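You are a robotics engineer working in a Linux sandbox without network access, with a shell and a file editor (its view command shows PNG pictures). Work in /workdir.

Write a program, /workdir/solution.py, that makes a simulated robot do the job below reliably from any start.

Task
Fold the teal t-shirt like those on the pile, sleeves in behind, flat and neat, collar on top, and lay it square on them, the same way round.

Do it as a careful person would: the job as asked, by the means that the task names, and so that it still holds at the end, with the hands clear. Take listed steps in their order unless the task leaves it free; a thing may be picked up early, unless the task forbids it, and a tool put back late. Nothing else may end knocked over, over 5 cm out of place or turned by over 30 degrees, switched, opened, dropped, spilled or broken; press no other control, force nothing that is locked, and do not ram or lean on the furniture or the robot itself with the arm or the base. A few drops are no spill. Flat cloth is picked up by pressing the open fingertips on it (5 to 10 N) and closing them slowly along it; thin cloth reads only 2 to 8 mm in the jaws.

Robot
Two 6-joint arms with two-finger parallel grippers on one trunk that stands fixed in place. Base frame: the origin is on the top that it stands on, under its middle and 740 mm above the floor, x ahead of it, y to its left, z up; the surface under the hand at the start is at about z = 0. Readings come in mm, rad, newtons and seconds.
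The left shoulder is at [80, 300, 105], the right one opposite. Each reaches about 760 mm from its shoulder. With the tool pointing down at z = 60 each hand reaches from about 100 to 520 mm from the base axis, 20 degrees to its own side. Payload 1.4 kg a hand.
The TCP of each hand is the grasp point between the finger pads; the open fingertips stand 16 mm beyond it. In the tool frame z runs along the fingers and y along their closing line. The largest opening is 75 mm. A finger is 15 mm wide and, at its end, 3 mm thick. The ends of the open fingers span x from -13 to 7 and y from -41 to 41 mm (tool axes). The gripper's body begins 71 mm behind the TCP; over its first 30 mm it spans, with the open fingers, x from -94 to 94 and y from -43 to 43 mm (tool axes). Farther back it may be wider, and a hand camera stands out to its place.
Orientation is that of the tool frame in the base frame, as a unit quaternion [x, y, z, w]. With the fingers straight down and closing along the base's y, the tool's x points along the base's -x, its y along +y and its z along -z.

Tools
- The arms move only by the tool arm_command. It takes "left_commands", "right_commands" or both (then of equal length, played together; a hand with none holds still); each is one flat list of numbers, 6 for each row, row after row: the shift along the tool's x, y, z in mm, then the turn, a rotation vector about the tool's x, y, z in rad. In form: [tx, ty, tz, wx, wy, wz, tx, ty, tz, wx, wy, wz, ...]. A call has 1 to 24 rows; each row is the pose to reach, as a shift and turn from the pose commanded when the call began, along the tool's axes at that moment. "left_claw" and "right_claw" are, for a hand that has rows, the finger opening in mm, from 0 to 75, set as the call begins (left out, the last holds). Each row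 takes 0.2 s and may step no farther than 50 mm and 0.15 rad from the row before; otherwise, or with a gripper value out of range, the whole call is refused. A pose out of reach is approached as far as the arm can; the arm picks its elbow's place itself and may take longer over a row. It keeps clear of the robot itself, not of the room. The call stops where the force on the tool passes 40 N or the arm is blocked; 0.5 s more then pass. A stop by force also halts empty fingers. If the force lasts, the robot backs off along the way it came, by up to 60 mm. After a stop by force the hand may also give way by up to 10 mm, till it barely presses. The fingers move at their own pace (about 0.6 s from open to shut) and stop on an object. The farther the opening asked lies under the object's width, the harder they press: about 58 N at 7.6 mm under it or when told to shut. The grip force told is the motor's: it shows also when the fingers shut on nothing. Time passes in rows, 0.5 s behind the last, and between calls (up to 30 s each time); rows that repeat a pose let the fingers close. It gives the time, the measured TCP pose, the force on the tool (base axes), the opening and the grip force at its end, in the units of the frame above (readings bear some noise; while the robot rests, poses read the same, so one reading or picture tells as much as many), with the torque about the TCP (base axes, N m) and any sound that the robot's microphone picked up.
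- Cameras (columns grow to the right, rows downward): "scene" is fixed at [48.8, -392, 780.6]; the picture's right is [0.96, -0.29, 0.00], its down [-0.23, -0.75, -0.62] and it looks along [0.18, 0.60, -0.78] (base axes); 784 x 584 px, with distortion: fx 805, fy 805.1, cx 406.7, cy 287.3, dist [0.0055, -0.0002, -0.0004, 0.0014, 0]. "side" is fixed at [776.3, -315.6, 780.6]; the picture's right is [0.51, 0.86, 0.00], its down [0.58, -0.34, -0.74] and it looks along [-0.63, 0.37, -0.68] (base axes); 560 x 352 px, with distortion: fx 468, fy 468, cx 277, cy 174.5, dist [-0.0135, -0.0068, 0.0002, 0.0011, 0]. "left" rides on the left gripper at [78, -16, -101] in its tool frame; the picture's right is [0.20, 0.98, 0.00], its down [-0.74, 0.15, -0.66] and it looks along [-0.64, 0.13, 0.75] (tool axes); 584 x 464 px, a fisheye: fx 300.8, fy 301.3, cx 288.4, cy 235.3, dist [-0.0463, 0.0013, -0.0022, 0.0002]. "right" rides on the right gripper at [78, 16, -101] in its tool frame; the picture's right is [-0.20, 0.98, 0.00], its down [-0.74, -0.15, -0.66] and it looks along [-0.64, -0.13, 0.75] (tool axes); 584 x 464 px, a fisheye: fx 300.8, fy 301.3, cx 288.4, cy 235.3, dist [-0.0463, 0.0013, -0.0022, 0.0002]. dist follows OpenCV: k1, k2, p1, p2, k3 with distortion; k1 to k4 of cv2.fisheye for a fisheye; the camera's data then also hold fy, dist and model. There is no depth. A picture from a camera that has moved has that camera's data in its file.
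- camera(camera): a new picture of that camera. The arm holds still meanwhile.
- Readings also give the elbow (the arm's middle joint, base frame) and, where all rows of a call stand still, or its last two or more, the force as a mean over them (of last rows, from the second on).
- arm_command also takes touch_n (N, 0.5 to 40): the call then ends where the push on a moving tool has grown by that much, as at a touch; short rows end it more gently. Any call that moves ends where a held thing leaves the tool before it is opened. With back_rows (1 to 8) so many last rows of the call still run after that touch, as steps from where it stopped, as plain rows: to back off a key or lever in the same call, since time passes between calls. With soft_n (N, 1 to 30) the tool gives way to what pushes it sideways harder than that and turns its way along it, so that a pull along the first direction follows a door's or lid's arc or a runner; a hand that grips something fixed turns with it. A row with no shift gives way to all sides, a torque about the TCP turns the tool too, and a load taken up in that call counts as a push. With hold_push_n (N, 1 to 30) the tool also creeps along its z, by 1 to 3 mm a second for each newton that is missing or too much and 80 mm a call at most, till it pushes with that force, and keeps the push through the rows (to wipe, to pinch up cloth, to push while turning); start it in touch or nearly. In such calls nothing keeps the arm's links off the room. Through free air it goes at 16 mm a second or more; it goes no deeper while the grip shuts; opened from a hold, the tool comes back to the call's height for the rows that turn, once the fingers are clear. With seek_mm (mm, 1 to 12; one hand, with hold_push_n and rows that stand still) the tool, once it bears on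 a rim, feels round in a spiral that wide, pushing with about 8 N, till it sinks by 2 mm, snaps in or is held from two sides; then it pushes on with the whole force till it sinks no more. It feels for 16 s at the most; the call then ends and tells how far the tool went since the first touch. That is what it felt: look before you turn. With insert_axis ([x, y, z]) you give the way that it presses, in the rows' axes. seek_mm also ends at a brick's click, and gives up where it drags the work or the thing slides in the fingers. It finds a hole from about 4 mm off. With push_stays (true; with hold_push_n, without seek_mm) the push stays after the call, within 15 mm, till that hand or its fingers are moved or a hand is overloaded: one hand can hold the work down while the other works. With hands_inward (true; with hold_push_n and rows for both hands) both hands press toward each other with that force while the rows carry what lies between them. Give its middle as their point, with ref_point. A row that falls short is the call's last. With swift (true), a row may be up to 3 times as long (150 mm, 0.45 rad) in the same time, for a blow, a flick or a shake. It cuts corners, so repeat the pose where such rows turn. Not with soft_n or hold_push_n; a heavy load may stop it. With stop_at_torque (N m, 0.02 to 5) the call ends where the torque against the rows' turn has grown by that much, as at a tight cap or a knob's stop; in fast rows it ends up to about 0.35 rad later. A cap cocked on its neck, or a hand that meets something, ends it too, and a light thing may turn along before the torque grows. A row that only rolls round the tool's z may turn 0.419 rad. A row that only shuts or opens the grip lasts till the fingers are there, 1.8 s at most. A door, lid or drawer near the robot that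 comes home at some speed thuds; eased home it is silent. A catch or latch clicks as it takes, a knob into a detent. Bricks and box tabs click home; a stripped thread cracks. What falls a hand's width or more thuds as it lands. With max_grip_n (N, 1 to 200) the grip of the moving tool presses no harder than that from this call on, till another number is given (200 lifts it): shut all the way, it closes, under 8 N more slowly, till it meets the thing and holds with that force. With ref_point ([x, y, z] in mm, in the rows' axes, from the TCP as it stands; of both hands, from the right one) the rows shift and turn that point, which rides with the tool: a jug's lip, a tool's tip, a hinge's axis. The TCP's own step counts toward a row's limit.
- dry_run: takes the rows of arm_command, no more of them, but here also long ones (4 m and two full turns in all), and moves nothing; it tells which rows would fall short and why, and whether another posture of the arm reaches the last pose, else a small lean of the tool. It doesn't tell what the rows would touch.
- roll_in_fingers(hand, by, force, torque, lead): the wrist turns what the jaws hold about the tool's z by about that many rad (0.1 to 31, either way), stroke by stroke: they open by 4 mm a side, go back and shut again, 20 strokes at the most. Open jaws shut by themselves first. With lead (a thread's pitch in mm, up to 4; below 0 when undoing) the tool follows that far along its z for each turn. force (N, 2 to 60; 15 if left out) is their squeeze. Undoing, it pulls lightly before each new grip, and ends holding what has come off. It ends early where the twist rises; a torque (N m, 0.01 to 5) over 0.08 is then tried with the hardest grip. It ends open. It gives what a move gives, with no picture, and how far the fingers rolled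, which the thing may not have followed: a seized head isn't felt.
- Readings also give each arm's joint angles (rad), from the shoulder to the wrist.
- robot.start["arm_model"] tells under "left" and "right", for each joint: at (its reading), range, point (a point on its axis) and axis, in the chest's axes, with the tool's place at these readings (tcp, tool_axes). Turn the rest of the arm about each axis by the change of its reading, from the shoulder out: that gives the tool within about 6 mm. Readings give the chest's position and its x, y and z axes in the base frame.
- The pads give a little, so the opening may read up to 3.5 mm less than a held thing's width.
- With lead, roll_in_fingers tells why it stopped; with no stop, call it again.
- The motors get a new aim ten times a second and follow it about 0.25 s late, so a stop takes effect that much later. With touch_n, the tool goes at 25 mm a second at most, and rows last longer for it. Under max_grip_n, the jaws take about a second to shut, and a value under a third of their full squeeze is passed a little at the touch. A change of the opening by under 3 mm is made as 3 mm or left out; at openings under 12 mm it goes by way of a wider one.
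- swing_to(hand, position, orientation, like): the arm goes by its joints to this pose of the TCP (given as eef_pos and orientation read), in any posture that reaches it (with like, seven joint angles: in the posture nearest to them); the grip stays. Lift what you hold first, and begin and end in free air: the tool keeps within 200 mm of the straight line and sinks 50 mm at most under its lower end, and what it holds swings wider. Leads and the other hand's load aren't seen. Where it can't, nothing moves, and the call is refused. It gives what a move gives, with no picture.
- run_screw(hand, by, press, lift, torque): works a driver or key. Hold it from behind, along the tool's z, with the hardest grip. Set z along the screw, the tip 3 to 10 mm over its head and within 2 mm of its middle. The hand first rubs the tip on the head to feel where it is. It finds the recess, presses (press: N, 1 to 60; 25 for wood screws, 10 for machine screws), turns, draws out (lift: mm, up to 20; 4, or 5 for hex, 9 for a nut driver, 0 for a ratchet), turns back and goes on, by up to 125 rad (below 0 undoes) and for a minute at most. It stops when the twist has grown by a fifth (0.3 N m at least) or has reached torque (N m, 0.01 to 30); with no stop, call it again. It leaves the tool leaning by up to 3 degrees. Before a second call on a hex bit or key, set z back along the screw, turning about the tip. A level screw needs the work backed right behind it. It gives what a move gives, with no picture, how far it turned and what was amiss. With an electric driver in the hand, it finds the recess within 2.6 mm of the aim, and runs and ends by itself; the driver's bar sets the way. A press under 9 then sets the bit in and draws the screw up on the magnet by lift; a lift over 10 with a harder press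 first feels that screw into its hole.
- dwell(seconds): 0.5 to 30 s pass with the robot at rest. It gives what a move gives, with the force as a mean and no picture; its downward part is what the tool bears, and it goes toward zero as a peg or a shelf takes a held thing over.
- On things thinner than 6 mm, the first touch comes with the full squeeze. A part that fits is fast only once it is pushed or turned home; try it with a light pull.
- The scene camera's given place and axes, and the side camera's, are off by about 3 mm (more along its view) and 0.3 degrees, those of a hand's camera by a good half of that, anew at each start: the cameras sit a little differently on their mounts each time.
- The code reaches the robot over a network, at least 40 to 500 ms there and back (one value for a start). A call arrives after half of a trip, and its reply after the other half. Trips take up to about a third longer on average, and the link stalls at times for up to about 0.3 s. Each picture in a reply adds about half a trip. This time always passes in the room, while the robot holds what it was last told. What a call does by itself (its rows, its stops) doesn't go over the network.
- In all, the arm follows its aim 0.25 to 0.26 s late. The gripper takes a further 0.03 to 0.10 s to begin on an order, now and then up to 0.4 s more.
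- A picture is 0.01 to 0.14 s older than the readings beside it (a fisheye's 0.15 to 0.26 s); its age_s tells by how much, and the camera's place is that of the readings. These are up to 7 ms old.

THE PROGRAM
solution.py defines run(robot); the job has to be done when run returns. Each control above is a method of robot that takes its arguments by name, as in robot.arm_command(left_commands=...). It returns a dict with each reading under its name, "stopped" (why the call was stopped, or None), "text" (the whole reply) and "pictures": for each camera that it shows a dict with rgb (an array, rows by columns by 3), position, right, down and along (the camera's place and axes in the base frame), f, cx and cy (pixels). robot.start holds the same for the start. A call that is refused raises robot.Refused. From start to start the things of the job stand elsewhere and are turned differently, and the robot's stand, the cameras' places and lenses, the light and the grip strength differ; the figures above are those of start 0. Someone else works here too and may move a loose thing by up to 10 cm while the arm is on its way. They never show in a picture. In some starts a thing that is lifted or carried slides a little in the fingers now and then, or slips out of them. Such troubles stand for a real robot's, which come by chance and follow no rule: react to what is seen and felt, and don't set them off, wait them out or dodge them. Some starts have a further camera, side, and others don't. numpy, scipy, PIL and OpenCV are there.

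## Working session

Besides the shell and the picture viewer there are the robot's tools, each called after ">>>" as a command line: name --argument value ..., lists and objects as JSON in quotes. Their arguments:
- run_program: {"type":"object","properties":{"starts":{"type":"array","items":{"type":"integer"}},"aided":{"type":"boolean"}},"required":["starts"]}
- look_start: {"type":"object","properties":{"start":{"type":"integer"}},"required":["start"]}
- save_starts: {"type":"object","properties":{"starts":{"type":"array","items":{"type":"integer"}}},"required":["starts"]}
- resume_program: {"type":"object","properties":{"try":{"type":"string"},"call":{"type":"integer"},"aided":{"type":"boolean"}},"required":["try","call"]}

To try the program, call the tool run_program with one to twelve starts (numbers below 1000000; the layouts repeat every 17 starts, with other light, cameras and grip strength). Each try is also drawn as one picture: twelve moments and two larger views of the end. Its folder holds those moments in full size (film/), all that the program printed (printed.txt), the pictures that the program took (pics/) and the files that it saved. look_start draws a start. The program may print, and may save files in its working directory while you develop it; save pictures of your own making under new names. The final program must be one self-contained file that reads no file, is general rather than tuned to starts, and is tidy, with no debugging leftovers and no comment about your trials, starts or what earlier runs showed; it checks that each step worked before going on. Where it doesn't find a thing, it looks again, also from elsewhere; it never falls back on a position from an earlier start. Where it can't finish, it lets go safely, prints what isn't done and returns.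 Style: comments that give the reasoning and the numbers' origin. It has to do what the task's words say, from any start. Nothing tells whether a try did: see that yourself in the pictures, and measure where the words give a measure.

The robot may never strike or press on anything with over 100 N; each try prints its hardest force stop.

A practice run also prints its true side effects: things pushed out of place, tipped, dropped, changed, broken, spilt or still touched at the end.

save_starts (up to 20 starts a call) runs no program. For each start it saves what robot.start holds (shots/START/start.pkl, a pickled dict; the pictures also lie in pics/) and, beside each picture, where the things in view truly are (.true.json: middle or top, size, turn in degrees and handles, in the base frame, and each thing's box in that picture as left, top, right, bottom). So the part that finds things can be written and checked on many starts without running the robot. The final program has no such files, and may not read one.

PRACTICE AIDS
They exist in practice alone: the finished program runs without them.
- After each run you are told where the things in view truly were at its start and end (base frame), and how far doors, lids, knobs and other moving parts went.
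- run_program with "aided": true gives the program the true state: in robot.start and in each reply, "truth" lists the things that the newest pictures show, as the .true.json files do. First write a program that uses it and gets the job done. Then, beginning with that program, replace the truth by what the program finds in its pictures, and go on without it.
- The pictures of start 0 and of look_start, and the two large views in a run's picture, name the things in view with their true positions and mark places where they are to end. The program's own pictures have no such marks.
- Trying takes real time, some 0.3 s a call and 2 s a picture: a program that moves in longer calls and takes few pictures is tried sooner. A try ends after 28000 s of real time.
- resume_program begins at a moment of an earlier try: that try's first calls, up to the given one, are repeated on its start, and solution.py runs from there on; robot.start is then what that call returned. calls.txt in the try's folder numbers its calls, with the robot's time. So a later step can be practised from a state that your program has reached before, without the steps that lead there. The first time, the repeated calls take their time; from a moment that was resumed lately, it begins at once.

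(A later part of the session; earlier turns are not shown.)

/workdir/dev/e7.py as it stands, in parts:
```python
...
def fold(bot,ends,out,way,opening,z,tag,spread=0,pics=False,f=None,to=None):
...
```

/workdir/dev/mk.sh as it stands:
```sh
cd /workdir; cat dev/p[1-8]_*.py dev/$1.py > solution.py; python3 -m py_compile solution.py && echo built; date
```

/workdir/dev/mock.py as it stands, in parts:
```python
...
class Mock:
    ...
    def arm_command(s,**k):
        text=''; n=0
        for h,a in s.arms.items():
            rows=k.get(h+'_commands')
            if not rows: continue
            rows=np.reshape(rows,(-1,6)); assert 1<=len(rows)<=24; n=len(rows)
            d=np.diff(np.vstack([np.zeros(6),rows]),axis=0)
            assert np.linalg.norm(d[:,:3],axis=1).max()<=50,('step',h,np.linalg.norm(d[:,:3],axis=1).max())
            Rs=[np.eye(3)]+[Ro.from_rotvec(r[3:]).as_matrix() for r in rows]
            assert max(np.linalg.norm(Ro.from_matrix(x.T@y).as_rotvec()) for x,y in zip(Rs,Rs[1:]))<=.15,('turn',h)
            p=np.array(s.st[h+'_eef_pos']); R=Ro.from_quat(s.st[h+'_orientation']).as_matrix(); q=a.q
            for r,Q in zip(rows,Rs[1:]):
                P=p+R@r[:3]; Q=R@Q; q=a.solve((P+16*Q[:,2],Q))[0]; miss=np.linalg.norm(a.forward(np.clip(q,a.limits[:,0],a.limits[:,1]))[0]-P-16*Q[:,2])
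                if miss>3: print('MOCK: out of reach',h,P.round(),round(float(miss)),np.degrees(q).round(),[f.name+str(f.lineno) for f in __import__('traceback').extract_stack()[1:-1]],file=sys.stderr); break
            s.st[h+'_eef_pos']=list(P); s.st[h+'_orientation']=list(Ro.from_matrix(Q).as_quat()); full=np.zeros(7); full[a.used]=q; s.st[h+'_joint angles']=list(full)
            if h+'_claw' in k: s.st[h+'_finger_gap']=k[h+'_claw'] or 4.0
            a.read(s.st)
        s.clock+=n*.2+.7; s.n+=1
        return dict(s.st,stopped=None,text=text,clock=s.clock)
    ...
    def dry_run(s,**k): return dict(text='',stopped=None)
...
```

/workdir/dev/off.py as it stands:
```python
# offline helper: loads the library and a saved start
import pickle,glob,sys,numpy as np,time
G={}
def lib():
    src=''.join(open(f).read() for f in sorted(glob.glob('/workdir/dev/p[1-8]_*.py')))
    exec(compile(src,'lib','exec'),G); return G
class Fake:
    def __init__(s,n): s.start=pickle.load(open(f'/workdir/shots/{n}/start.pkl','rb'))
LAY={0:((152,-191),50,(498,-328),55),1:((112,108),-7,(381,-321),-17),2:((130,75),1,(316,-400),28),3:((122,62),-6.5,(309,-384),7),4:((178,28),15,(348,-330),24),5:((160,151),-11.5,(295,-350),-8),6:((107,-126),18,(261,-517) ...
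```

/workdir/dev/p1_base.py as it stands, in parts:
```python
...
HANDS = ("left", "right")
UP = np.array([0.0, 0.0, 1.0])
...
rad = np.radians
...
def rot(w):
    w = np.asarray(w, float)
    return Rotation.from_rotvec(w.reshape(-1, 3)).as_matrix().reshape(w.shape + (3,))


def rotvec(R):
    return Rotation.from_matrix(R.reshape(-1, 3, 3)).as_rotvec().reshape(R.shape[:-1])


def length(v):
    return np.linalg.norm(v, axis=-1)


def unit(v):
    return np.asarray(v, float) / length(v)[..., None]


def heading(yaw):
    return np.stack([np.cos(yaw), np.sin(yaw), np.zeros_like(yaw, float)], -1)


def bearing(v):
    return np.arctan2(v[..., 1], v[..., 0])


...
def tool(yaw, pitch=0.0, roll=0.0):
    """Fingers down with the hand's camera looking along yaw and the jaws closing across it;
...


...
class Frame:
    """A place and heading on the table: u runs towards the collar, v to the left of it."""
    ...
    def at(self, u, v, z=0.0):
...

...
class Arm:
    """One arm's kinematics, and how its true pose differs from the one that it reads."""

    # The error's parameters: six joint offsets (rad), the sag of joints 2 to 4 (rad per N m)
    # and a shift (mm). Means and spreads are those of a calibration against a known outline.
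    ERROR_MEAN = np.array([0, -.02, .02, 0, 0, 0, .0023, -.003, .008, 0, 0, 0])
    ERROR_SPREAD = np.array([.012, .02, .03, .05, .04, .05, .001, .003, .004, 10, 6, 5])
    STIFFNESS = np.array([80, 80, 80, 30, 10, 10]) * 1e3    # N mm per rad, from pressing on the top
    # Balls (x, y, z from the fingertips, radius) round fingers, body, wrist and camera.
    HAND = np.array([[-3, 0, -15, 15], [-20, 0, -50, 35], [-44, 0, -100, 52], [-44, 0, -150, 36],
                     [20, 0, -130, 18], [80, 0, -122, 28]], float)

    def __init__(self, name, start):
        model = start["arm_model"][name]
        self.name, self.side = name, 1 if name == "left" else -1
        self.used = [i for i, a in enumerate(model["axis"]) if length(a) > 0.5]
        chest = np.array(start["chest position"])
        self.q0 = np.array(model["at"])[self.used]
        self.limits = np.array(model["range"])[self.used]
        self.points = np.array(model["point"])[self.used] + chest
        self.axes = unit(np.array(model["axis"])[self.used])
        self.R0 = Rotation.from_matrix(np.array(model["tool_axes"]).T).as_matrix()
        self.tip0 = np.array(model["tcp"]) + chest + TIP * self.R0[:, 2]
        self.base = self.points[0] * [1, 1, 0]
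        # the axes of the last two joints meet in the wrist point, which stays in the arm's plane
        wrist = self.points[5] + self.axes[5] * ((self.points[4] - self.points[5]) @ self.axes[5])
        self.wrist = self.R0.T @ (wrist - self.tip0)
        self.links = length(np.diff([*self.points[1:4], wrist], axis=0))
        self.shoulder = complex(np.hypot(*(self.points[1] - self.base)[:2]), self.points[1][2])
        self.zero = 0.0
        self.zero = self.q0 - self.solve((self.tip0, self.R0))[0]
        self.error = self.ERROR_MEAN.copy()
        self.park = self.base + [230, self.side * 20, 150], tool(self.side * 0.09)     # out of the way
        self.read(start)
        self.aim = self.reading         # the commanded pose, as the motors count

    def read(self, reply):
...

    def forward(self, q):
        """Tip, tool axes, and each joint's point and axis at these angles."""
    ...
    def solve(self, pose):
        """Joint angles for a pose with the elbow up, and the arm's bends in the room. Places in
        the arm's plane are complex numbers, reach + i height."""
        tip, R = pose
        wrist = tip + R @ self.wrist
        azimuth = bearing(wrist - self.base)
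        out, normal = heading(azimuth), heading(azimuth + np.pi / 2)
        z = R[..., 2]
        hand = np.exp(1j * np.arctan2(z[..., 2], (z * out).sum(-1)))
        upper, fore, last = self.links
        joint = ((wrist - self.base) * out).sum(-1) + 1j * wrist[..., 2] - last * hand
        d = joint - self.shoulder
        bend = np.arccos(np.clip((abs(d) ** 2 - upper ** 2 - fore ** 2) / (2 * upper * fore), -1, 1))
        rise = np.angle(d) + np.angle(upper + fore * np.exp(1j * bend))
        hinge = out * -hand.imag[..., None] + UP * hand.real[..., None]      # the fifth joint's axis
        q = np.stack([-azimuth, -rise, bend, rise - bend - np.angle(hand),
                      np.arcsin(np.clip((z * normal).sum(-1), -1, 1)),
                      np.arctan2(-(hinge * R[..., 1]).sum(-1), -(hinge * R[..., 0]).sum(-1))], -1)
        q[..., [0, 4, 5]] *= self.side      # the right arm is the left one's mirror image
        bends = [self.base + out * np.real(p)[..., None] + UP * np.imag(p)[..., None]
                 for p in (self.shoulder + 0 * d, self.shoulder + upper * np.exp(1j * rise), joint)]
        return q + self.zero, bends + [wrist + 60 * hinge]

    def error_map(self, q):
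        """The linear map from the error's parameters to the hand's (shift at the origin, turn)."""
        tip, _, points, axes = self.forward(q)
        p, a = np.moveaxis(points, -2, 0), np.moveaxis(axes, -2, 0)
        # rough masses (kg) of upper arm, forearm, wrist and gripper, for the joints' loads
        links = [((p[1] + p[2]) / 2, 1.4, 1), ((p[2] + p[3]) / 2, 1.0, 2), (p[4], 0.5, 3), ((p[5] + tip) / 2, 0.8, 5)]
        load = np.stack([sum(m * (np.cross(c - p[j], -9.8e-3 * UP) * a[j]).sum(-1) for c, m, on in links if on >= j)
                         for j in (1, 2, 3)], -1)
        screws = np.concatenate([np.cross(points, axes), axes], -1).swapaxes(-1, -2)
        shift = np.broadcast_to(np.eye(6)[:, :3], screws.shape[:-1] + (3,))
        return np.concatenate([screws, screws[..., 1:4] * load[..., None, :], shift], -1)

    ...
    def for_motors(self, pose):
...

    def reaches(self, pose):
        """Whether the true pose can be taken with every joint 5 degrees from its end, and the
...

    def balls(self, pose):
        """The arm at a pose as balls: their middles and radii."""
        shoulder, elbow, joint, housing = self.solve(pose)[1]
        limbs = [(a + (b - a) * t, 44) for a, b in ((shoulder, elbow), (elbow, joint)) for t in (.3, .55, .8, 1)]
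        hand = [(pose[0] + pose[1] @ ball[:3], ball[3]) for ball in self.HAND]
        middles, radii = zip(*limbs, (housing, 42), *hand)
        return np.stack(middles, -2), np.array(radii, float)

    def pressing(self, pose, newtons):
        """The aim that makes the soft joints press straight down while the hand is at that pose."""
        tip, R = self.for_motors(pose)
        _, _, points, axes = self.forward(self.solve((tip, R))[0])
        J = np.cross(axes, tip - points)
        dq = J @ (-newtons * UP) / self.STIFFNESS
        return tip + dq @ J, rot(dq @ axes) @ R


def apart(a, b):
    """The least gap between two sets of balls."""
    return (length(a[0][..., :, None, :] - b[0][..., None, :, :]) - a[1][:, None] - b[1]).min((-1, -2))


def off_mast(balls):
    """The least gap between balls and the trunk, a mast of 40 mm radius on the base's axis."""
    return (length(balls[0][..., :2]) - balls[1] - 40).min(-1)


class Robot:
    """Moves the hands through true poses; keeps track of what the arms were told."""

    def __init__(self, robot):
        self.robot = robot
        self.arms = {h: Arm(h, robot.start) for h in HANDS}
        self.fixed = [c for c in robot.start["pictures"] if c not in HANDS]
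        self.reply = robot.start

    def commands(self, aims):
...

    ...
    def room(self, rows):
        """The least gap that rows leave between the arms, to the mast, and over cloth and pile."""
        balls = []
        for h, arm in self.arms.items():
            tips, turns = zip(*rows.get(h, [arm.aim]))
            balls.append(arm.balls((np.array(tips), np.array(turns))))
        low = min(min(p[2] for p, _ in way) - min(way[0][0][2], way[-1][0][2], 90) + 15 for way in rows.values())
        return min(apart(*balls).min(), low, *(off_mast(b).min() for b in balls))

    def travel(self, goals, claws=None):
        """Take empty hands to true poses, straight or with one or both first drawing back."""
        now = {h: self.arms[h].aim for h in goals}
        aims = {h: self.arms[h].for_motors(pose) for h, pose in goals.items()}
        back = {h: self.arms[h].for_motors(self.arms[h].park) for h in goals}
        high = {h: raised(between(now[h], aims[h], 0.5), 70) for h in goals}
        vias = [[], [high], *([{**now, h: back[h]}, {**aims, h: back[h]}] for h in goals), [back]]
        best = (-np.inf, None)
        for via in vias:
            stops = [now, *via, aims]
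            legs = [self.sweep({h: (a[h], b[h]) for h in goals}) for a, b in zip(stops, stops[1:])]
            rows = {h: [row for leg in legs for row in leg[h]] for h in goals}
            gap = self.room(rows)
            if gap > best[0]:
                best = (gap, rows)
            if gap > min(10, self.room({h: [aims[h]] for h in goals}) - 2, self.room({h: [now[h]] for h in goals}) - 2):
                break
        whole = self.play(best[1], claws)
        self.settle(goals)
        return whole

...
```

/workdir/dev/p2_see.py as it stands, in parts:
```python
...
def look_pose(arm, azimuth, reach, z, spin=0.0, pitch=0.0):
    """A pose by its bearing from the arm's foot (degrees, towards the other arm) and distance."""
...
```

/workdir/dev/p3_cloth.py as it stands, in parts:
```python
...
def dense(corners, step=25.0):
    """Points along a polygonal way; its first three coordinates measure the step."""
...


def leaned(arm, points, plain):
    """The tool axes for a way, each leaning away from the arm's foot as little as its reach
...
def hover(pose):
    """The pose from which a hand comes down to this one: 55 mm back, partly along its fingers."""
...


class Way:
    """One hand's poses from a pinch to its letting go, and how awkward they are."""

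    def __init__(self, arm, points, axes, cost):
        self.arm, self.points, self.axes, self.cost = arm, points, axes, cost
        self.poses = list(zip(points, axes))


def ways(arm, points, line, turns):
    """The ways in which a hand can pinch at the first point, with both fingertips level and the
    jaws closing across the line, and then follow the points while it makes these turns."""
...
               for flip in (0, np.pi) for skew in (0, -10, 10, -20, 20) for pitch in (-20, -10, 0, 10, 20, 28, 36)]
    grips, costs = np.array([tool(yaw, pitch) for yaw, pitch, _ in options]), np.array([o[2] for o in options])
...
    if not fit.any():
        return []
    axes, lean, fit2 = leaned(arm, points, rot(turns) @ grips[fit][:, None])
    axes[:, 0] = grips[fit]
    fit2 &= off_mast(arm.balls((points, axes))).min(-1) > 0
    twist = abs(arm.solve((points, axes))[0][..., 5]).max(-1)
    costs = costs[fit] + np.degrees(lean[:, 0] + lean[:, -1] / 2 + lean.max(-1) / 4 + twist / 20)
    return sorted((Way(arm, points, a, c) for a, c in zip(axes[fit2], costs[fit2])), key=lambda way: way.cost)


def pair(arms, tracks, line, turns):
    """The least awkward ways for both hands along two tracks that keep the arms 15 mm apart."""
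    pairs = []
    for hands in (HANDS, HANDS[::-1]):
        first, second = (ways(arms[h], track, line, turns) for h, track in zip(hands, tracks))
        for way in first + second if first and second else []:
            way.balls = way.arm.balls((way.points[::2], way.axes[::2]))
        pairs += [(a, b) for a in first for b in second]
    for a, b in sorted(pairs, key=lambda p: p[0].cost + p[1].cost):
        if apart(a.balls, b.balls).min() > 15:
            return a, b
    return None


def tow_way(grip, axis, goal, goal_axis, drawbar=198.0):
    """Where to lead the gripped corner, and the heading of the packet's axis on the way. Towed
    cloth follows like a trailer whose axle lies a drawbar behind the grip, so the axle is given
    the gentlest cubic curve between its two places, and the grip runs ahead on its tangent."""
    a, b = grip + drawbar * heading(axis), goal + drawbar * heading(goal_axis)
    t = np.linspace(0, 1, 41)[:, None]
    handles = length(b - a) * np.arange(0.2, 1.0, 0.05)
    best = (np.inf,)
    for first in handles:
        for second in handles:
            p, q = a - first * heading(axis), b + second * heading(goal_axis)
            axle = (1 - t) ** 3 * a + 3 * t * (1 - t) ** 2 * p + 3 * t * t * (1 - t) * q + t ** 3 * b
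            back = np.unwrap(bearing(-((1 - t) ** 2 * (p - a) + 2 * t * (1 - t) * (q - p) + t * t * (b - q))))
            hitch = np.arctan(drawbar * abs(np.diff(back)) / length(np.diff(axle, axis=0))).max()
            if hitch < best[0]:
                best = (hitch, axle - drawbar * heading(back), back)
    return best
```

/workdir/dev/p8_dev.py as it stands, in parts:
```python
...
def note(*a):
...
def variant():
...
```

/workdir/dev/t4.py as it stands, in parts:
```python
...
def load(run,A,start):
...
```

View /workdir/runs/009_start140/film.png

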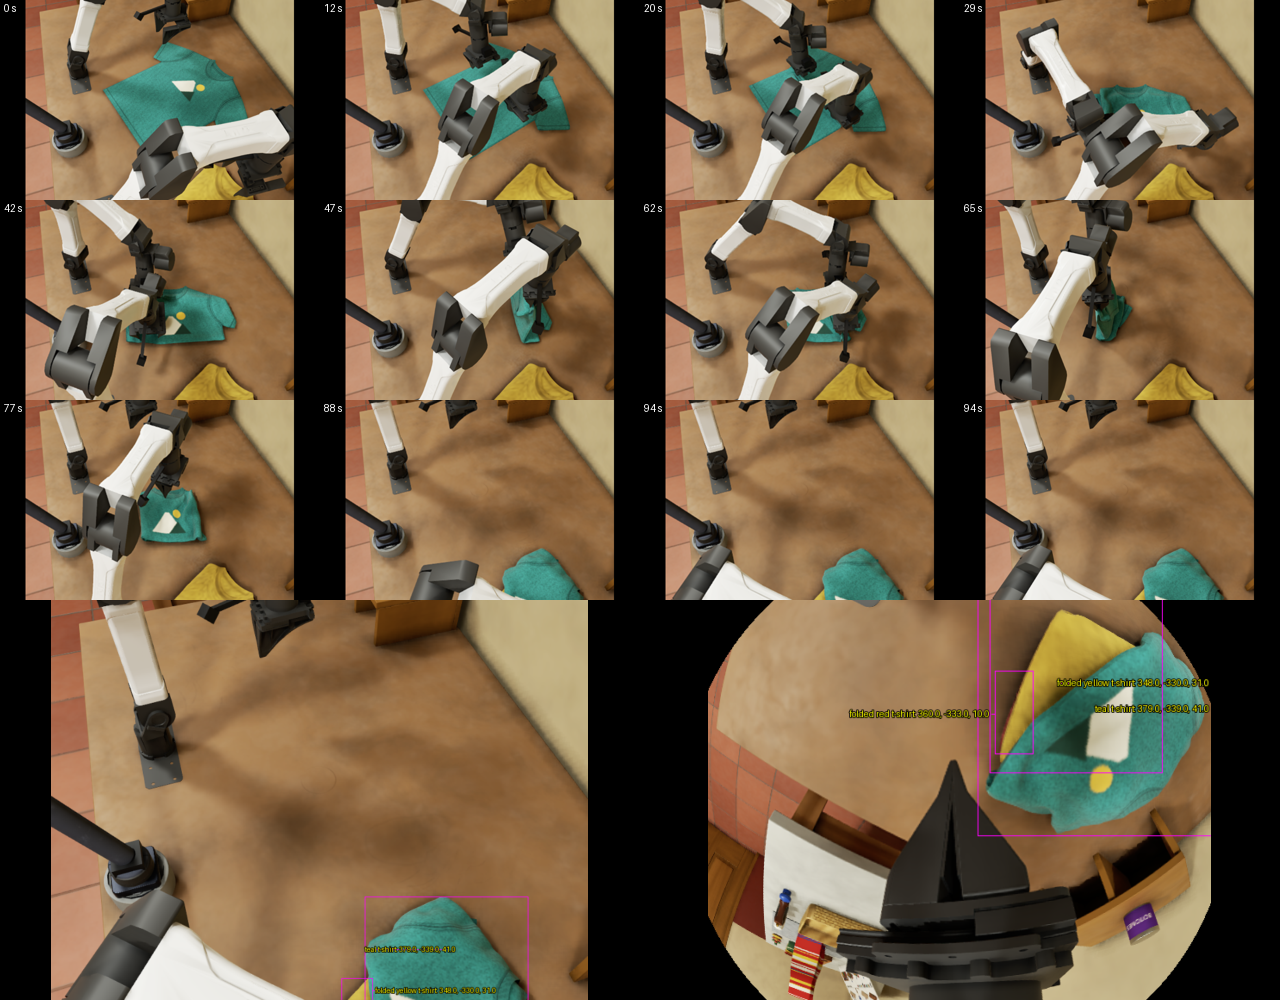

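```bash
cd /workdir/dev; cat > e8.py <<'E'


import re
def run(robot):
    import sys; sys.stdout=open('log.txt','w')
    bot=Robot(robot); A=bot.arms; rng=np.random.default_rng(variant()); out=[]
    for a in A.values(): a.error=a.error*0
    bot.travel({h:look_pose(A[h],25,230,130) for h in HANDS},claws={h:(40,0,70)[variant()%3] for h in HANDS})
    q0={h:A[h].solve(A[h].aim)[0] for h in HANDS}; T=1-np.linspace(1,0,24)**1.7*.8
    def pose(a,p):
        n=40; R=np.array([tool(y,rad(pt),rad(r)) for y,pt,r in zip(rng.uniform(-np.pi,np.pi,n),rng.uniform(-15,40,n),rng.normal(0,12,n))])
        ok=a.reaches((p,R)); return (p,R[ok.argmax()]) if ok.any() else None
    t0=time.time()
    while len(out)<330 and time.time()-t0<400:
        c=np.array([rng.uniform(150,480),rng.uniform(-250,200),rng.choice([5,5,60,120,180])]); mast=len(out)%5==0
        d=heading(rng.uniform(-.5,np.pi+.5))*rng.choice([rng.uniform(50,110),rng.uniform(110,200)])
        P={'left':pose(A['left'],c+d),'right':pose(A['right'],c-d)}
        if None in P.values(): continue
        b=[A[h].balls(P[h]) for h in HANDS]; ap=apart(*b); om=min(off_mast(x) for x in b)
        if not ((-45<om<15 and ap>60) if mast else (-35<ap<35 and om>25)): continue
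        Q={h:q0[h]+T[:,None]*(A[h].solve(P[h])[0]-q0[h]) for h in HANDS}
        try: r=robot.dry_run(**bot.commands({h:list(zip(*A[h].forward(Q[h])[:2])) for h in HANDS}))
        except robot.Refused as e: note(e); continue
        out.append((Q,r['text']))
    pickle.dump(out,open('dry.pkl','wb')); note(len(out),time.time()-t0)
E
sh mk.sh e8
```

```text
built
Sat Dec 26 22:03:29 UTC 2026
```

>>> run_program --starts '[4,21,38]' --aided true

```text
start 4: the program ran to its end; ended at 125 s after 331 calls; force stops 0; side effects: none; picture: runs/010_start4/film.png
truly, at the start (base frame, mm): teal t-shirt middle [402.0, 90.0, 2.0], its own corners (two of the hem, then the upper outer ends) [[134.0, 189.0, 2.0], [223.0, -132.0, 2.0], [579.0, -123.0, 3.0], [445.0, 363.0, 3.0]], the middle of its top edge [597.0, 143.0, 2.0], 100% lying open; folded yellow t-shirt middle [348.0, -330.0, 31.0], turned -66.0 degrees; folded red t-shirt middle [360.0, -333.0, 10.0], turned -69.0 degrees; button tin middle [670.0, -460.0, 146.0], turned -90.0 degrees; starch tin middle [670.0, 520.0, 159.0], turned -90.0 degrees; soap tin middle [670.0, 650.0, 139.0], turned -90.0 degrees
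truly, at the end (base frame, mm): teal t-shirt middle [402.0, 90.0, 2.0], its own corners (two of the hem, then the upper outer ends) [[134.0, 189.0, 2.0], [223.0, -132.0, 2.0], [579.0, -123.0, 3.0], [445.0, 363.0, 3.0]], the middle of its top edge [597.0, 143.0, 2.0], 100% lying open; folded yellow t-shirt middle [348.0, -330.0, 31.0], turned -66.0 degrees; folded red t-shirt middle [360.0, -333.0, 10.0], turned -69.0 degrees

start 21: the program ran to its end; ended at 63 s after 331 calls; force stops 0; side effects: none; picture: runs/010_start21/film.png
truly, at the start (base frame, mm): teal t-shirt middle [402.0, 90.0, 2.0], its own corners (two of the hem, then the upper outer ends) [[134.0, 189.0, 2.0], [223.0, -132.0, 2.0], [579.0, -123.0, 3.0], [445.0, 363.0, 3.0]], the middle of its top edge [597.0, 143.0, 2.0], 100% lying open; folded yellow t-shirt middle [348.0, -330.0, 31.0], turned -66.0 degrees; folded red t-shirt middle [360.0, -333.0, 10.0], turned -69.0 degrees; button tin middle [670.0, -460.0, 146.0], turned -90.0 degrees; starch tin middle [670.0, 520.0, 159.0], turned -90.0 degrees; soap tin middle [670.0, 650.0, 139.0], turned -90.0 degrees
truly, at the end (base frame, mm): teal t-shirt middle [402.0, 90.0, 2.0], its own corners (two of the hem, then the upper outer ends) [[134.0, 189.0, 2.0], [223.0, -132.0, 2.0], [579.0, -123.0, 3.0], [445.0, 363.0, 3.0]], the middle of its top edge [597.0, 143.0, 2.0], 100% lying open; folded yellow t-shirt middle [348.0, -330.0, 31.0], turned -66.0 degrees; folded red t-shirt middle [360.0, -333.0, 10.0], turned -69.0 degrees

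start 38: the program ran to its end; ended at 93 s after 331 calls; force stops 0; side effects: none; picture: runs/010_start38/film.png
truly, at the start (base frame, mm): teal t-shirt middle [402.0, 90.0, 2.0], its own corners (two of the hem, then the upper outer ends) [[134.0, 189.0, 2.0], [223.0, -132.0, 2.0], [579.0, -123.0, 3.0], [445.0, 363.0, 3.0]], the middle of its top edge [597.0, 143.0, 2.0], 100% lying open; folded yellow t-shirt middle [348.0, -330.0, 31.0], turned -66.0 degrees; folded red t-shirt middle [360.0, -333.0, 10.0], turned -69.0 degrees; button tin middle [670.0, -460.0, 146.0], turned -90.0 degrees; starch tin middle [670.0, 520.0, 159.0], turned -90.0 degrees; soap tin middle [670.0, 650.0, 139.0], turned -90.0 degrees
truly, at the end (base frame, mm): teal t-shirt middle [402.0, 90.0, 2.0], its own corners (two of the hem, then the upper outer ends) [[134.0, 189.0, 2.0], [223.0, -132.0, 2.0], [579.0, -123.0, 3.0], [445.0, 363.0, 3.0]], the middle of its top edge [597.0, 143.0, 2.0], 100% lying open; folded yellow t-shirt middle [348.0, -330.0, 31.0], turned -66.0 degrees; folded red t-shirt middle [360.0, -333.0, 10.0], turned -69.0 degrees
```

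```bash
cd /workdir/dev; cat > fitballs.py <<'E'
from off import *
import re,collections
from scipy.optimize import least_squares
globals().update(lib())
np.set_printoptions(precision=1,suppress=True,linewidth=200)
A=Robot(Fake(4)).arms
D=[d for f in sorted(glob.glob('/workdir/runs/010_*/dry.pkl')) for d in pickle.load(open(f,'rb'))]
S=[];M=[];why=collections.Counter()
for Q,t in D:
    m=re.findall(r'(left|right) hand would fall short: row [^(]*\(row (\d+): ([^;]*);',t)
    if m:
        h,row,w=min(m,key=lambda x:int(x[1])); row=int(row)-1
    else: h,row,w=None,24,'none'
    why[w]+=1
    for k in (row-1,row-3):
        if k>=0: S.append((Q['left'][k],Q['right'][k],1)); M+=[(hh,Q[hh][k],1) for hh in HANDS]
    if 'other arm' in w: S.append((Q['left'][row],Q['right'][row],-1))
    if 'body' in w: M.append((h,Q[h][row],-1))
print(why,len(S),len(M))
def frames(a,q):
    tip,R,p,ax=a.forward(q); n=ax[:,1]; w=tip+R@a.wrist; out=[]
    for o,e in ((p[:,1],p[:,2]),(p[:,2],p[:,3])):
        x=unit(e-o); out.append((o,np.stack([x,n,np.cross(x,n)],-1)))
    x=unit(w-p[:,3]); out.append((p[:,3],np.stack([x,n,np.cross(x,n)],-1)))
    z=R[...,2]; hg=out[-1][1][...,2]; out.append((w,np.stack([z,np.cross(hg,z),hg],-1))); out.append((tip,R))
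    return np.stack([o for o,_ in out],1),np.stack([r for _,r in out],1)
FL=frames(A['left'],np.array([s[0] for s in S])); FR=frames(A['right'],np.array([s[1] for s in S])); y=np.array([s[2] for s in S])
FM=[frames(A[h],np.array([m[1] for m in M if m[0]==h])) for h in HANDS]; FM=[np.concatenate(x) for x in zip(*FM)]; ym=np.array([m[2] for h in HANDS for m in M if m[0]==h])
pickle.dump((FL,FR,y,FM,ym),open('fb.pkl','wb'))
B0=np.array([[0,90,0,44],[0,180,0,44],[0,264,0,50],[1,20,50,45],[1,80,35,42],[1,140,22,42],[1,200,10,42],[1,252,0,50],[2,40,20,42],[2,74,60,42],[3,0,0,42],[3,45,-20,38],
 [4,-3,-15,15],[4,-20,-50,35],[4,-44,-100,45],[4,-80,-105,25],[4,0,-105,30],[4,40,-125,20],[4,80,-122,28]],float)
L=B0[:,0].astype(int)
def cent(F,B):
    v=np.c_[B[:,0],0*B[:,0],B[:,1]]; return F[0][:,L]+np.einsum('nbij,bj->nbi',F[1][:,L],v)
def clear(B,soft=3):
    a,b=cent(FL,B),cent(FR,B); d=(length(a[:,:,None]-b[:,None])-B[:,2,None]-B[:,2]).reshape(len(a),-1)
    m=d.min(1); return m-soft*np.log(np.exp(-(d-m[:,None])/soft).sum(1)) if soft else m
def res(x):
    B=x.reshape(-1,3); c=clear(B,1.5); return np.r_[np.logaddexp(0,-y*c/3),((B-B0[:,1:])/[20,20,12]).ravel()]
c=clear(B0[:,1:],0); print('before fail',np.percentile(c[y<0],[5,50,90,99]),'ok',np.percentile(c[y>0],[1,5,20]))
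r=least_squares(res,B0[:,1:].ravel(),loss='soft_l1',max_nfev=25,diff_step=None); B=r.x.reshape(-1,3); print(np.c_[L,B].round().astype(int).tolist())
c=clear(B,0); print('after fail',np.percentile(c[y<0],[5,50,90,99,100]),'ok',np.percentile(c[y>0],[0,1,5,20]))
C=cent(FM,B); d=length(C[...,:2])-B[:,2]; i=d.argmin(1); d=d.min(1); z=C[np.arange(len(i)),i,2]
print('mast fail',np.percentile(d[ym<0],[5,50,90,100]),'ok',np.percentile(d[ym>0],[0,1,3]))
o=np.argsort(-d[ym<0])[:12]; print(np.c_[d,i,z][ym<0][o].T); o=np.argsort(d[ym>0])[:12]; print(np.c_[d,i,z][ym>0][o].T)
E
time python3 fitballs.py
```

```text
Counter({'none': 686, 'the arm would meet the other arm': 227, "the arm would meet the robot's body": 76, 'joint 6 at its end (1 is at the shoulder)': 1}) 2207 4036
before fail [-26.2 -10.4   1.8  18.7] ok [-38.9 -21.4  -3.5]
[[0, 73, -6, 49], [0, 177, 7, 34], [0, 265, 14, 43], [1, 20, 50, 45], [1, 59, 21, 46], [1, 138, 32, 28], [1, 210, 11, 12], [1, 271, -9, 33], [2, 25, 3, 10], [2, 73, 96, 21], [3, -11, -12, 19], [3, 50, 16, 25], [4, -3, -15, 15], [4, -11, -61, 25], [4, -56, -106, 19], [4, -70, -126, 17], [4, -48, -131, -52], [4, 40, -148, 12], [4, 93, -122, 5]]
after fail [-10.4   1.7  13.1  27.3  34.5] ok [-30.1 -12.8  -1.6  10.8]
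mast fail [ -2.1  55.9 245.8 262.3] ok [-17.3  15.8  33.4]
[[262.3 260.5 257.5 256.5 256.1 256.  255.1 246.9 244.6 242.9 234.8 220.7]
 [  0.    7.    0.    0.    0.   13.   15.    7.   18.   18.   12.    2. ]
 [164.2 345.3 174.9 178.  175.8  86.1 160.6 357.6 195.1 102.1  23.2 358.1]]
[[-17.3 -16.5  -4.4  -3.3  -2.4  -0.4   0.7   2.5   2.8   3.1   3.2   3.7]
 [  9.    9.    7.    5.    9.    7.   17.    9.    7.   17.    9.    9. ]
 [242.  241.  418.1 320.  245.7 243.3 283.5 194.2 427.1 284.  327.6 245.7]]
real	1m36.234s
user	1m18.173s
sys	0m20.459s
```

```bash
cd /workdir/dev; cat > fit2.py <<'E'
from off import *
globals().update(lib())
np.set_printoptions(precision=0,suppress=True,linewidth=200)
exec(open('fitballs.py').read().split("def res(x)")[0].split("A=Robot")[1].join(["import re,collections\nA=Robot",""]))
B=B0[:,1:]
C=cent(FM,B); ax=-.3*np.maximum(C[...,2]-80,0); d=np.hypot(C[...,0]-ax,C[...,1])-B[:,2]; i=d.argmin(1); d=d.min(1); z=C[np.arange(len(i)),i,2]
Q=np.array([m[1] for h in HANDS for m in M if m[0]==h])
o=np.argsort(d[ym<0]); print(np.c_[d,i,z][ym<0][o].T); print(np.degrees(Q[ym<0][o][-30::3])); o=np.argsort(d[ym>0])[:30]; print(np.c_[d,i,z][ym>0][o].T)
E
python3 fit2.py
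```

```text
Counter({'none': 686, 'the arm would meet the other arm': 227, "the arm would meet the robot's body": 76, 'joint 6 at its end (1 is at the shoulder)': 1}) 2207 4036
[[  2.   3.  14.  14.  15.  16.  16.  16.  18.  19.  19.  20.  21.  21.  25.  25.  26.  28.  34.  34.  34.  36.  36.  36.  37.  39.  39.  40.  41.  41.  42.  49.  49.  50.  53.  54.  55.  56.  56.
   59.  62.  63.  65.  71.  81.  99. 107. 120. 138. 140. 144. 146. 172. 173. 188. 192. 193. 197. 199. 201. 202. 211. 213. 225. 228. 230. 242. 242. 248. 248. 265. 271. 271. 272. 275. 279.]
 [  5.   9.  18.   9.  18.   9.  15.   9.  15.  18.  15.  15.  15.   9.  15.  18.  18.  18.  17.  15.  15.  15.  13.  18.  18.  18.  15.  10.  14.  13.  16.  14.  14.  16.  13.  14.  14.  15.  18.
    9.  14.  13.  13.  14.   9.  18.  14.  18.  18.   9.   9.   9.  13.  13.  18.   2.  18.  14.  18.  15.  14.  18.  14.  14.  13.  18.  18.   2.   2.  14.  14.   0.  14.   0.   0.   0.]
 [297. 165. 179. 241. 201. 239. 157. 163. 275. 122. 172. 147. 238. 200. 146. 135. 100.  78. 108. 122. 117. 117. 113.  91.  59.  90. 174. 215.  97. 115. 118. 164. 120.  90.  63. 118. 105. 133. 155.
  208. 121.  62.  62. 124. 210. 104. 119. 125. 159. 180. 187. 207. 121.  84. 196. 315. 127. 161. 127.  95. 157. 129. 174. 198.  54. 108. 107. 360. 312. 133. 153. 194. 209. 190. 173. 173.]]
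[[ 72. -18. 142.  45.  76. -19.]
 [ 76. -30. 151.  66. 100. -97.]
 [ 48. -35. 140.  61.  68.  -2.]
 [-24. -37. 144.  76.  71.  22.]
 [ 19. -31. 148.  64.  96.  99.]
 [ -0. -39. 152.  62.  92.  71.]
 [ 30.  -7. 139.  58.  75.   1.]
 [-37. -15. 143.  43.  64. -25.]
 [ 30. -22. 136.  76.  92. -33.]
 [ 29. -19. 134.  62.  95.  -4.]]
[[  0.   2.  12.  17.  18.  18.  20.  20.  20.  21.  22.  22.  23.  24.  24.  25.  25.  25.  26.  26.  27.  27.  28.  28.  29.  29.  29.  30.  30.  30.]
 [ 18.  18.   5.  18.  15.   9.  18.   9.   9.  18.  18.  15.  18.  15.  18.   9.  15.   9.  18.  15.  18.  18.  18.   9.  13.  18.  15.  18.   9.  18.]
 [242. 241. 301. 202. 157. 169. 166. 243. 240. 182. 123. 151. 167. 173. 203. 165. 159. 168. 122. 238.  99. 136. 115. 167. 229. 123. 127. 117. 184. 100.]]
```

```bash
cd /workdir/dev; cat > fit3.py <<'E'
from off import *
from scipy.optimize import minimize
globals().update(lib())
np.set_printoptions(precision=0,suppress=True,linewidth=200)
FL,FR,y,FM,ym=pickle.load(open('fb.pkl','rb'))
B0=np.array([[0,80,0,42],[0,175,0,40],[0,264,10,43],[1,65,25,42],[1,138,25,32],[1,200,10,28],[1,265,-5,33],[2,73,80,25],[3,0,-5,25],[3,50,10,25],
 [4,-3,-15,12],[4,-11,-61,22],[4,-60,-110,22],[4,10,-115,15],[4,85,-122,12]],float); L=B0[:,0].astype(int)
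def cent(F,B): return F[0][:,L]+F[1][:,L,:,0]*B[:,0,None]+F[1][:,L,:,2]*B[:,1,None]
def f(x,soft=1.5):
    B=x.reshape(-1,3); a,b=cent(FL,B),cent(FR,B); D=a[:,:,None]-b[:,None]; n=length(D); d=n-B[:,2,None]-B[:,2]
    m=d.min((1,2)); w=np.exp(-(d-m[:,None,None])/soft); s=w.sum((1,2)); c=m-soft*np.log(s); w/=s[:,None,None]
    k=np.where(y<0,3,1); loss=(k*np.logaddexp(0,-y*c/3)).sum(); g=k*-y/3/(1+np.exp(np.clip(y*c/3,-50,50))); w=w*g[:,None,None]
    U=D/n[...,None]*w[...,None]; ga,gb=U.sum(2),-U.sum(1); G=np.zeros_like(B)
    for i,j in ((0,0),(1,2)): G[:,i]=(ga*FL[1][:,L,:,j]).sum((0,2))+(gb*FR[1][:,L,:,j]).sum((0,2))
    G[:,2]=-w.sum((0,1))-w.sum((0,2)); p=(B-B0[:,1:])/[12,12,6]
    return loss+(p**2).sum()/2,(G+p/[12,12,6]).ravel(),m
r=minimize(lambda x:f(x)[:2],B0[:,1:].ravel(),jac=True,method='L-BFGS-B',options=dict(maxiter=150)); B=r.x.reshape(-1,3); print(np.c_[L,B].round().astype(int).tolist())
c=f(r.x)[2]; print('fail',np.percentile(c[y<0],[5,50,90,99,100]),'ok',np.percentile(c[y>0],[0,1,5,20]))
C=cent(FM,B); mast=(np.hypot(C[...,0]+.3*np.maximum(C[...,2]-80,0),C[...,1])-B[:,2]).min(1)
sh=FM[0][:,0]; own=np.stack([sh*[1,1,.4],sh,C[:,0],C[:,1]],1); own=(length(C[:,10:,None]-own[:,None])-B[10:,2,None]).min((1,2))
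o=np.argsort(mast[ym<0]); print(np.c_[mast,own][ym<0][o].T); print('ok own',np.percentile(own[ym>0],[0,.5,1,3]),'ok mast',np.percentile(mast[ym>0],[0,.5,1,3]))
E
time python3 fit3.py
```

```text
Traceback (most recent call last):
  File "/workdir/dev/fit3.py", line 17, in <module>
    r=minimize(lambda x:f(x)[:2],B0[:,1:].ravel(),jac=True,method='L-BFGS-B',options=dict(maxiter=150)); B=r.x.reshape(-1,3); print(np.c_[L,B].round().astype(int).tolist())
  File "/workdir/dev/fit3.py", line 17, in <lambda>
    r=minimize(lambda x:f(x)[:2],B0[:,1:].ravel(),jac=True,method='L-BFGS-B',options=dict(maxiter=150)); B=r.x.reshape(-1,3); print(np.c_[L,B].round().astype(int).tolist())
                        ~^^^
  File "/workdir/dev/fit3.py", line 10, in f
    B=x.reshape(-1,3); a,b=cent(FL,B),cent(FR,B); D=a[:,:,None]-b[:,None]; n=length(D); d=n-B[:,2,None]-B[:,2]
                           ~~~~^^^^^^
  File "/workdir/dev/fit3.py", line 8, in cent
    def cent(F,B): return F[0][:,L]+F[1][:,L,:,0]*B[:,0,None]+F[1][:,L,:,2]*B[:,1,None]
                                    ~~~~~~~~~~~~~^~~~~~~~~~~~
ValueError: operands could not be broadcast together with shapes (15,2207,3) (15,1) 

real	0m1.291s
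user	0m1.354s
sys	0m0.173s
```

```bash
cd /workdir/dev; sed -i 's/F\[1\]\[:,L,:,0\]/F[1][...,0][:,L]/; s/F\[1\]\[:,L,:,2\]/F[1][...,2][:,L]/; s/FL\[1\]\[:,L,:,j\]/FL[1][...,j][:,L]/; s/FR\[1\]\[:,L,:,j\]/FR[1][...,j][:,L]/' fit3.py; time python3 fit3.py 2>&1 | tail -20
```

```text
[[0, 77, -7, 46], [0, 174, 4, 36], [0, 257, 18, 52], [1, 42, 43, 67], [1, 128, 36, 29], [1, 186, 36, 29], [1, 267, -4, 43], [2, 68, 82, 28], [3, -17, -16, 26], [3, 37, -4, 26], [4, -3, -15, 12], [4, -3, -63, 16], [4, -65, -135, 24], [4, 23, -147, 12], [4, 85, -140, 14]]
fail [-15.  -3.   5.  14.  21.] ok [-42. -28.  -6.   6.]
[[ 13.  16.  16.  16.  18.  22.  23.  34.  34.  36.  38.  38.  39.  44.  44.  45.  46.  46.  47.  48.  49.  49.  49.  49.  50.  50.  53.  54.  58.  58.  60.  62.  64.  71.  72.  72.  72.  75.  78.
   79.  81.  83.  84.  89.  91. 116. 134. 134. 145. 152. 154. 155. 178. 186. 191. 199. 203. 212. 216. 221. 222. 225. 226. 234. 238. 239. 240. 250. 261. 267. 268. 268. 269. 270. 273. 275.]
 [111. 233. 311. 108.  93. 202. 148. 236. 246. 130. 155. 259. 242. 209. 207. 230. 200. 249. 208. 218. 191. 264. 231. 205. 136. 249. 129. 189. 197. 253. 211. 266. 136. 128. 281. 105.  80. 108. 175.
  170. 187. 182. 124. 271.  53. 233.  56. 131.  76. 112.  53. 100.  30.  56.  42.  68.  73.  96.  75.  48.  83.  36.  60. 100.  39.  47.  51.  40.  28.  45.  73.  47.  64.  50.  51.  46.]]
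ok own [32. 52. 59. 84.] ok mast [ 4. 35. 42. 63.]
real	0m19.187s
user	0m22.682s
sys	0m5.039s
```

```bash
cd /workdir/dev; python3 - <<'E'
import re
s=open('p1_base.py').read()
a=s.index("    # Balls (x, y, z from the fingertips"); b=s.index("    def __init__(self, name, start):")
s=s[:a]+'''    # The arm as balls: link (upper arm, forearm, two of the wrist, hand), place along and across
    # it, radius. Fitted to where dry_run says that the arms would meet, to about 15 mm.
    BALLS = np.array([[0, 77, -7, 46], [0, 174, 4, 36], [0, 257, 18, 52], [1, 50, 40, 52], [1, 128, 36, 29],
                      [1, 186, 36, 29], [1, 267, -4, 43], [2, 68, 82, 28], [3, -17, -16, 26], [3, 37, -4, 26],
                      [4, -3, -15, 12], [4, -3, -63, 20], [4, -65, -125, 26], [4, 15, -130, 18], [4, 85, -130, 18]])

'''+s[b:]
s=s.replace("self.zero = self.q0 - self.solve((self.tip0, self.R0))[0]","self.zero = self.q0 - self.solve((self.tip0, self.R0))")
s=s.replace('''        """Joint angles for a pose with the elbow up, and the arm's bends in the room. Places in
        the arm's plane are complex numbers, reach + i height."""''','''        """Joint angles for a pose, with the elbow up. Places in the arm's plane are complex
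        numbers, reach + i height."""''')
a=s.index("        bends = [self.base"); b=s.index("    def error_map")
s=s[:a]+"        return q + self.zero\n\n"+s[b:]
s=re.sub(r"solve\((aim|pose|\(tip, R\)|\(pose\[0\] - self.error\[9:\], pose\[1\]\))\)\[0\]",r"solve(\1)",s)
a=s.index("    def balls(self, pose):"); b=s.index("    def pressing(")
s=s[:a]+'''    def balls(self, aim):
        """The middles of the arm's balls at an aim: as the motors count, and as they truly lie."""
        q = self.solve(aim)
        tip, R, points, axes = self.forward(q)
        joints = [points[..., 1, :], points[..., 2, :], points[..., 3, :], tip + R @ self.wrist]
        links = [(a, unit(b - a), np.cross(unit(b - a), axes[..., 1, :])) for a, b in zip(joints, joints[1:])]
        links += [(joints[3], R[..., 2], links[2][2]), (tip, R[..., 0], R[..., 2])]
        read = np.stack([links[k][0] + x * links[k][1] + y * links[k][2] for k, x, y, _ in self.BALLS], -2)
        e = (self.error_map(q) @ self.error)[..., None, :]
        off = e[..., :3] + np.cross(e[..., 3:], read)
        return np.stack([read, read + off * np.minimum(self.BALLS[:, :1] + 1, 3) / 3], -3)

    def free(self, balls):
        """The least gap from balls to the mast, which leans back by 0.3 above its foot, and from
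        the hand's to the arm's own foot and upper arm."""
        x, y, z = np.moveaxis(balls, -1, 0)
        mast = np.hypot(x + 0.3 * np.maximum(z - 80, 0), y) - self.BALLS[:, 3] - 40
        own = [length(balls[..., -5:, :] - p) - self.BALLS[-5:, 3] - 65
               for p in (self.base + 45 * UP, self.points[1], balls[..., :1, :], balls[..., 1:2, :])]
        return np.concatenate([mast, *own], -1).min((-1, -2))

'''+s[b:]
a=s.index("def apart(a, b):"); b=s.index("class Robot:")
s=s[:a]+'''def apart(a, b):
    """The least gap between both arms' balls."""
    radii = Arm.BALLS[:, 3]
    return (length(a[..., :, None, :] - b[..., None, :, :]) - radii[:, None] - radii).min((-1, -2, -3))


'''+s[b:]
s=s.replace("*(off_mast(b).min() for b in balls))","*(arm.free(b).min() for arm, b in zip(self.arms.values(), balls)))")
s=s.replace("if gap > min(10, ","if gap > min(15, ")
open('p1_base.py','w').write(s)
s=open('p3_cloth.py').read()
a=s.index("class Way:"); b=s.index("def tow_way")
s=s[:a]+'''class Way:
    """One hand's poses from a pinch to its letting go, and how awkward they are."""

    def __init__(self, arm, points, axes, balls, cost):
        self.arm, self.poses, self.balls, self.cost = arm, list(zip(points, axes)), balls, cost


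def ways(arm, points, line, turns):
    """The ways in which a hand can pinch at the first point, with both fingertips level and the
    jaws closing across the line, and then follow the points while it makes these turns."""
    options = [(line + flip + rad(skew), rad(pitch), 2 * abs(skew) + pitch ** 2 / (50 if pitch > 0 else 20))
               for flip in (0, np.pi) for skew in (0, -10, 10, -20, 20) for pitch in (-20, -10, 0, 10, 20, 28, 36)]
    grips, costs = np.array([tool(yaw, pitch) for yaw, pitch, _ in options]), np.array([o[2] for o in options])
    fit = arm.reaches((points[0], grips)) & arm.reaches(hover((points[0], grips)))
    if not fit.any():
        return []
    axes, lean, whole = leaned(arm, points, rot(turns) @ grips[fit][:, None])
    axes[:, 0] = grips[fit]
    aims = arm.for_motors((points[::2], axes[:, ::2]))
    balls = arm.balls(aims)
    twist = abs(arm.solve(aims)[..., 5]).max(-1)
    costs = costs[fit] + np.degrees(lean[:, 0] + lean[:, -1] / 2 + lean.max(-1) / 4 + twist / 20)
    good = whole & (arm.free(balls).min(-1) > 10)
    return sorted((Way(arm, points, *way) for way in zip(axes[good], balls[good], costs[good])), key=lambda w: w.cost)


def pairs(arms, tracks, line, turns):
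    """Ways for both hands along two tracks that keep the arms apart, the least awkward first."""
    both = []
    for hands in (HANDS, HANDS[::-1]):
        first = ways(arms[hands[0]], tracks[0], line, turns)
        second = ways(arms[hands[1]], tracks[1], line, turns) if first else []
        both += [(a, b) for a in first for b in second]
    for a, b in sorted(both, key=lambda pair: pair[0].cost + pair[1].cost):
        if apart(a.balls[0], b.balls[0]) > 20 and apart(a.balls, b.balls).min() > 20:
            yield a, b


def fold_tracks(ends, out, profile, spread=0.0, shift=0 * UP, turn=0.0):
    """The fingertips' tracks and the tools' turns for a fold. The profile's rows give, for the
    middle between the pinches: its way towards the flap's side (out), its height, the tools'
    tilt in degrees, and its share of the shift and turn to the fold's new place."""
    middle, half = (ends[0] + ends[1]) / 2 * [1, 1, 0], (ends[1] - ends[0]) / 2
    far = length(shift) + abs(turn) * 200 + 1e-3
    way = dense([(s, share * far, z, tilt, min(k // 2, 1)) for k, (s, z, tilt, share) in enumerate(profile)], 28)
    back = np.array([np.sin(rad(way[-1, 3])), 0, np.cos(rad(way[-1, 3])), 0, 0])
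    way = np.vstack([way, way[-1] + 15 * back, way[-1] + 40 * back + [0, 0, 15, 0, 0]])     # drawing out
    s, share, z, tilt, taut = way.T[..., None]
    spin = rot(share / far * turn * UP)
    tracks = [middle + share / far * shift + z * UP
              + (spin @ (s * out + side * (half + spread * taut * unit(half)))[..., None])[..., 0] for side in (-1, 1)]
    return tracks, bearing(half), rotvec(spin @ rot(rad(tilt) * np.cross(UP, out)))


'''+s[b:]
open('p3_cloth.py','w').write(s)
s=open('mock.py').read()
s=s.replace("q=a.solve((P+16*Q[:,2],Q))[0];","q=a.solve((P+16*Q[:,2],Q));")
open('mock.py','w').write(s)
E
grep -n "solve(" p1_base.py; cat > t7.py <<'E'
from off import *
globals().update(lib())
A=Robot(Fake(4)).arms
for h,e in pickle.load(open('/workdir/runs/009_start140/err.pkl','rb')).items(): A[h].error=e; print(np.degrees(e[:6]).round(1),e[6:].round(3))
def under(z,H,inward,end,z0,tilt): return [(0,z,0,0),(0,28,0,0),(-inward,H,0,0),(-inward+35,H-25,0,1),(end-15,z0+15,tilt*.9,1),(end,z0,tilt,1)]
t=time.time();n=0
for yaw in (-20,0,20,40,60,80):
    print('yaw',yaw,'cols y=100..-200 ; left/right fold cost')
    for x in (460,410,360,310,260):
        row=''
        for y in (100,0,-100,-200):
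            f=Frame((x,y),rad(yaw))
            for s in (1,-1):
                p=next(pairs(A,*fold_tracks([f.at(-78,s*88),f.at(78,s*88)],s*f.v,under(6,150,170,-5,14,0))),None); n+=1
                row+='%3d%s'%(p[0].cost+p[1].cost,p[0].arm.name[0]) if p else '   .'
            row+=' |'
        print(x,row)
print((time.time()-t)/n)
E
python3 t7.py
```

```text
120:        self.zero = self.q0 - self.solve((self.tip0, self.R0))
144:    def solve(self, pose):
187:        return self.corrected(pose, self.solve(pose), -1)
192:        q = self.solve((pose[0] - self.error[9:], pose[1])) - self.error[:6]
199:        q = self.solve(aim)
221:        _, _, points, axes = self.forward(self.solve((tip, R)))
287:        ends = {h: [self.arms[h].solve(aim) for aim in leg] for h, leg in legs.items()}
[-0.4 -1.6  1.3  0.4 -1.6  0.8] [ 2.000e-03 -3.000e-03  8.000e-03  3.550e+00  2.943e+00 -2.600e-01]
[-0.4 -1.   1.8  1.8 -1.8  2.8] [ 2.000e-03 -3.000e-03  8.000e-03  1.301e+01 -1.562e+00  4.000e-02]
yaw -20 cols y=100..-200 ; left/right fold cost
460    .114l |   . 84l |   . 78l | 70l   . |
410    . 68l |   . 43l | 66l 38l | 61l   . |
360    . 62l | 90l 37l | 58l 36l | 44l   . |
310    . 39l | 72l 33l | 33l 34l | 44l   . |
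260    . 33l | 45l 54l | 24l 53l | 45l   . |
yaw 0 cols y=100..-200 ; left/right fold cost
460    .   . |   .   . |   .   . |106l   . |
410    .   . |   .   . |107l   . | 75l   . |
360 124r126l | 88r 79l | 70l105l | 94l   . |
310 105r 62l | 44r 39l | 42r 78l |112l   . |
260 102l 80l | 36l 35r | 58l102r | 96l   . |
yaw 20 cols y=100..-200 ; left/right fold cost
460  82r   . | 85r   . | 98r   . |132l   . |
410  57r104r | 41r   . | 71r   . |110r   . |
360  37r 58r | 28r 95r | 43r   . |141r   . |
310  36r 52r | 25r 72r | 30r   . |   .   . |
260  63r 42r | 52r 27r | 27r   . |   .   . |
yaw 40 cols y=100..-200 ; left/right fold cost
460  28r 98r | 33r   . | 82r   . |   .   . |
410  24r 84r | 27r   . | 35r   . |   .   . |
360  23r 37r | 24r 95r | 28r   . | 78r   . |
310  21r 21r | 23r 72r | 22r   . |   .   . |
260  40r 20r | 21r 17r | 21r   . |   .   . |
yaw 60 cols y=100..-200 ; left/right fold cost
460  29r   . | 29r   . | 31r   . | 89r   . |
410  22r 77r | 26r   . | 28r   . | 46r   . |
360  21r 22r | 23r 59r | 27r   . | 32r   . |
310  20r 18r | 21r 18r | 29r 72r | 71r   . |
260  17r 20r | 20r 18r | 73r 20r |   .   . |
yaw 80 cols y=100..-200 ; left/right fold cost
460  28r 98r | 31r   . | 32r   . | 39r   . |
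410  27r 27r | 26r 54r | 31r 77r | 33r   . |
360  22r 19r | 24r 21r | 26r 38r | 28r   . |
310  20r 20r | 23r 21r | 31r 28r | 25r 58r |
260  19r 21r | 21r 21r | 62r 28r |   . 32r |
0.1922511378924052
```

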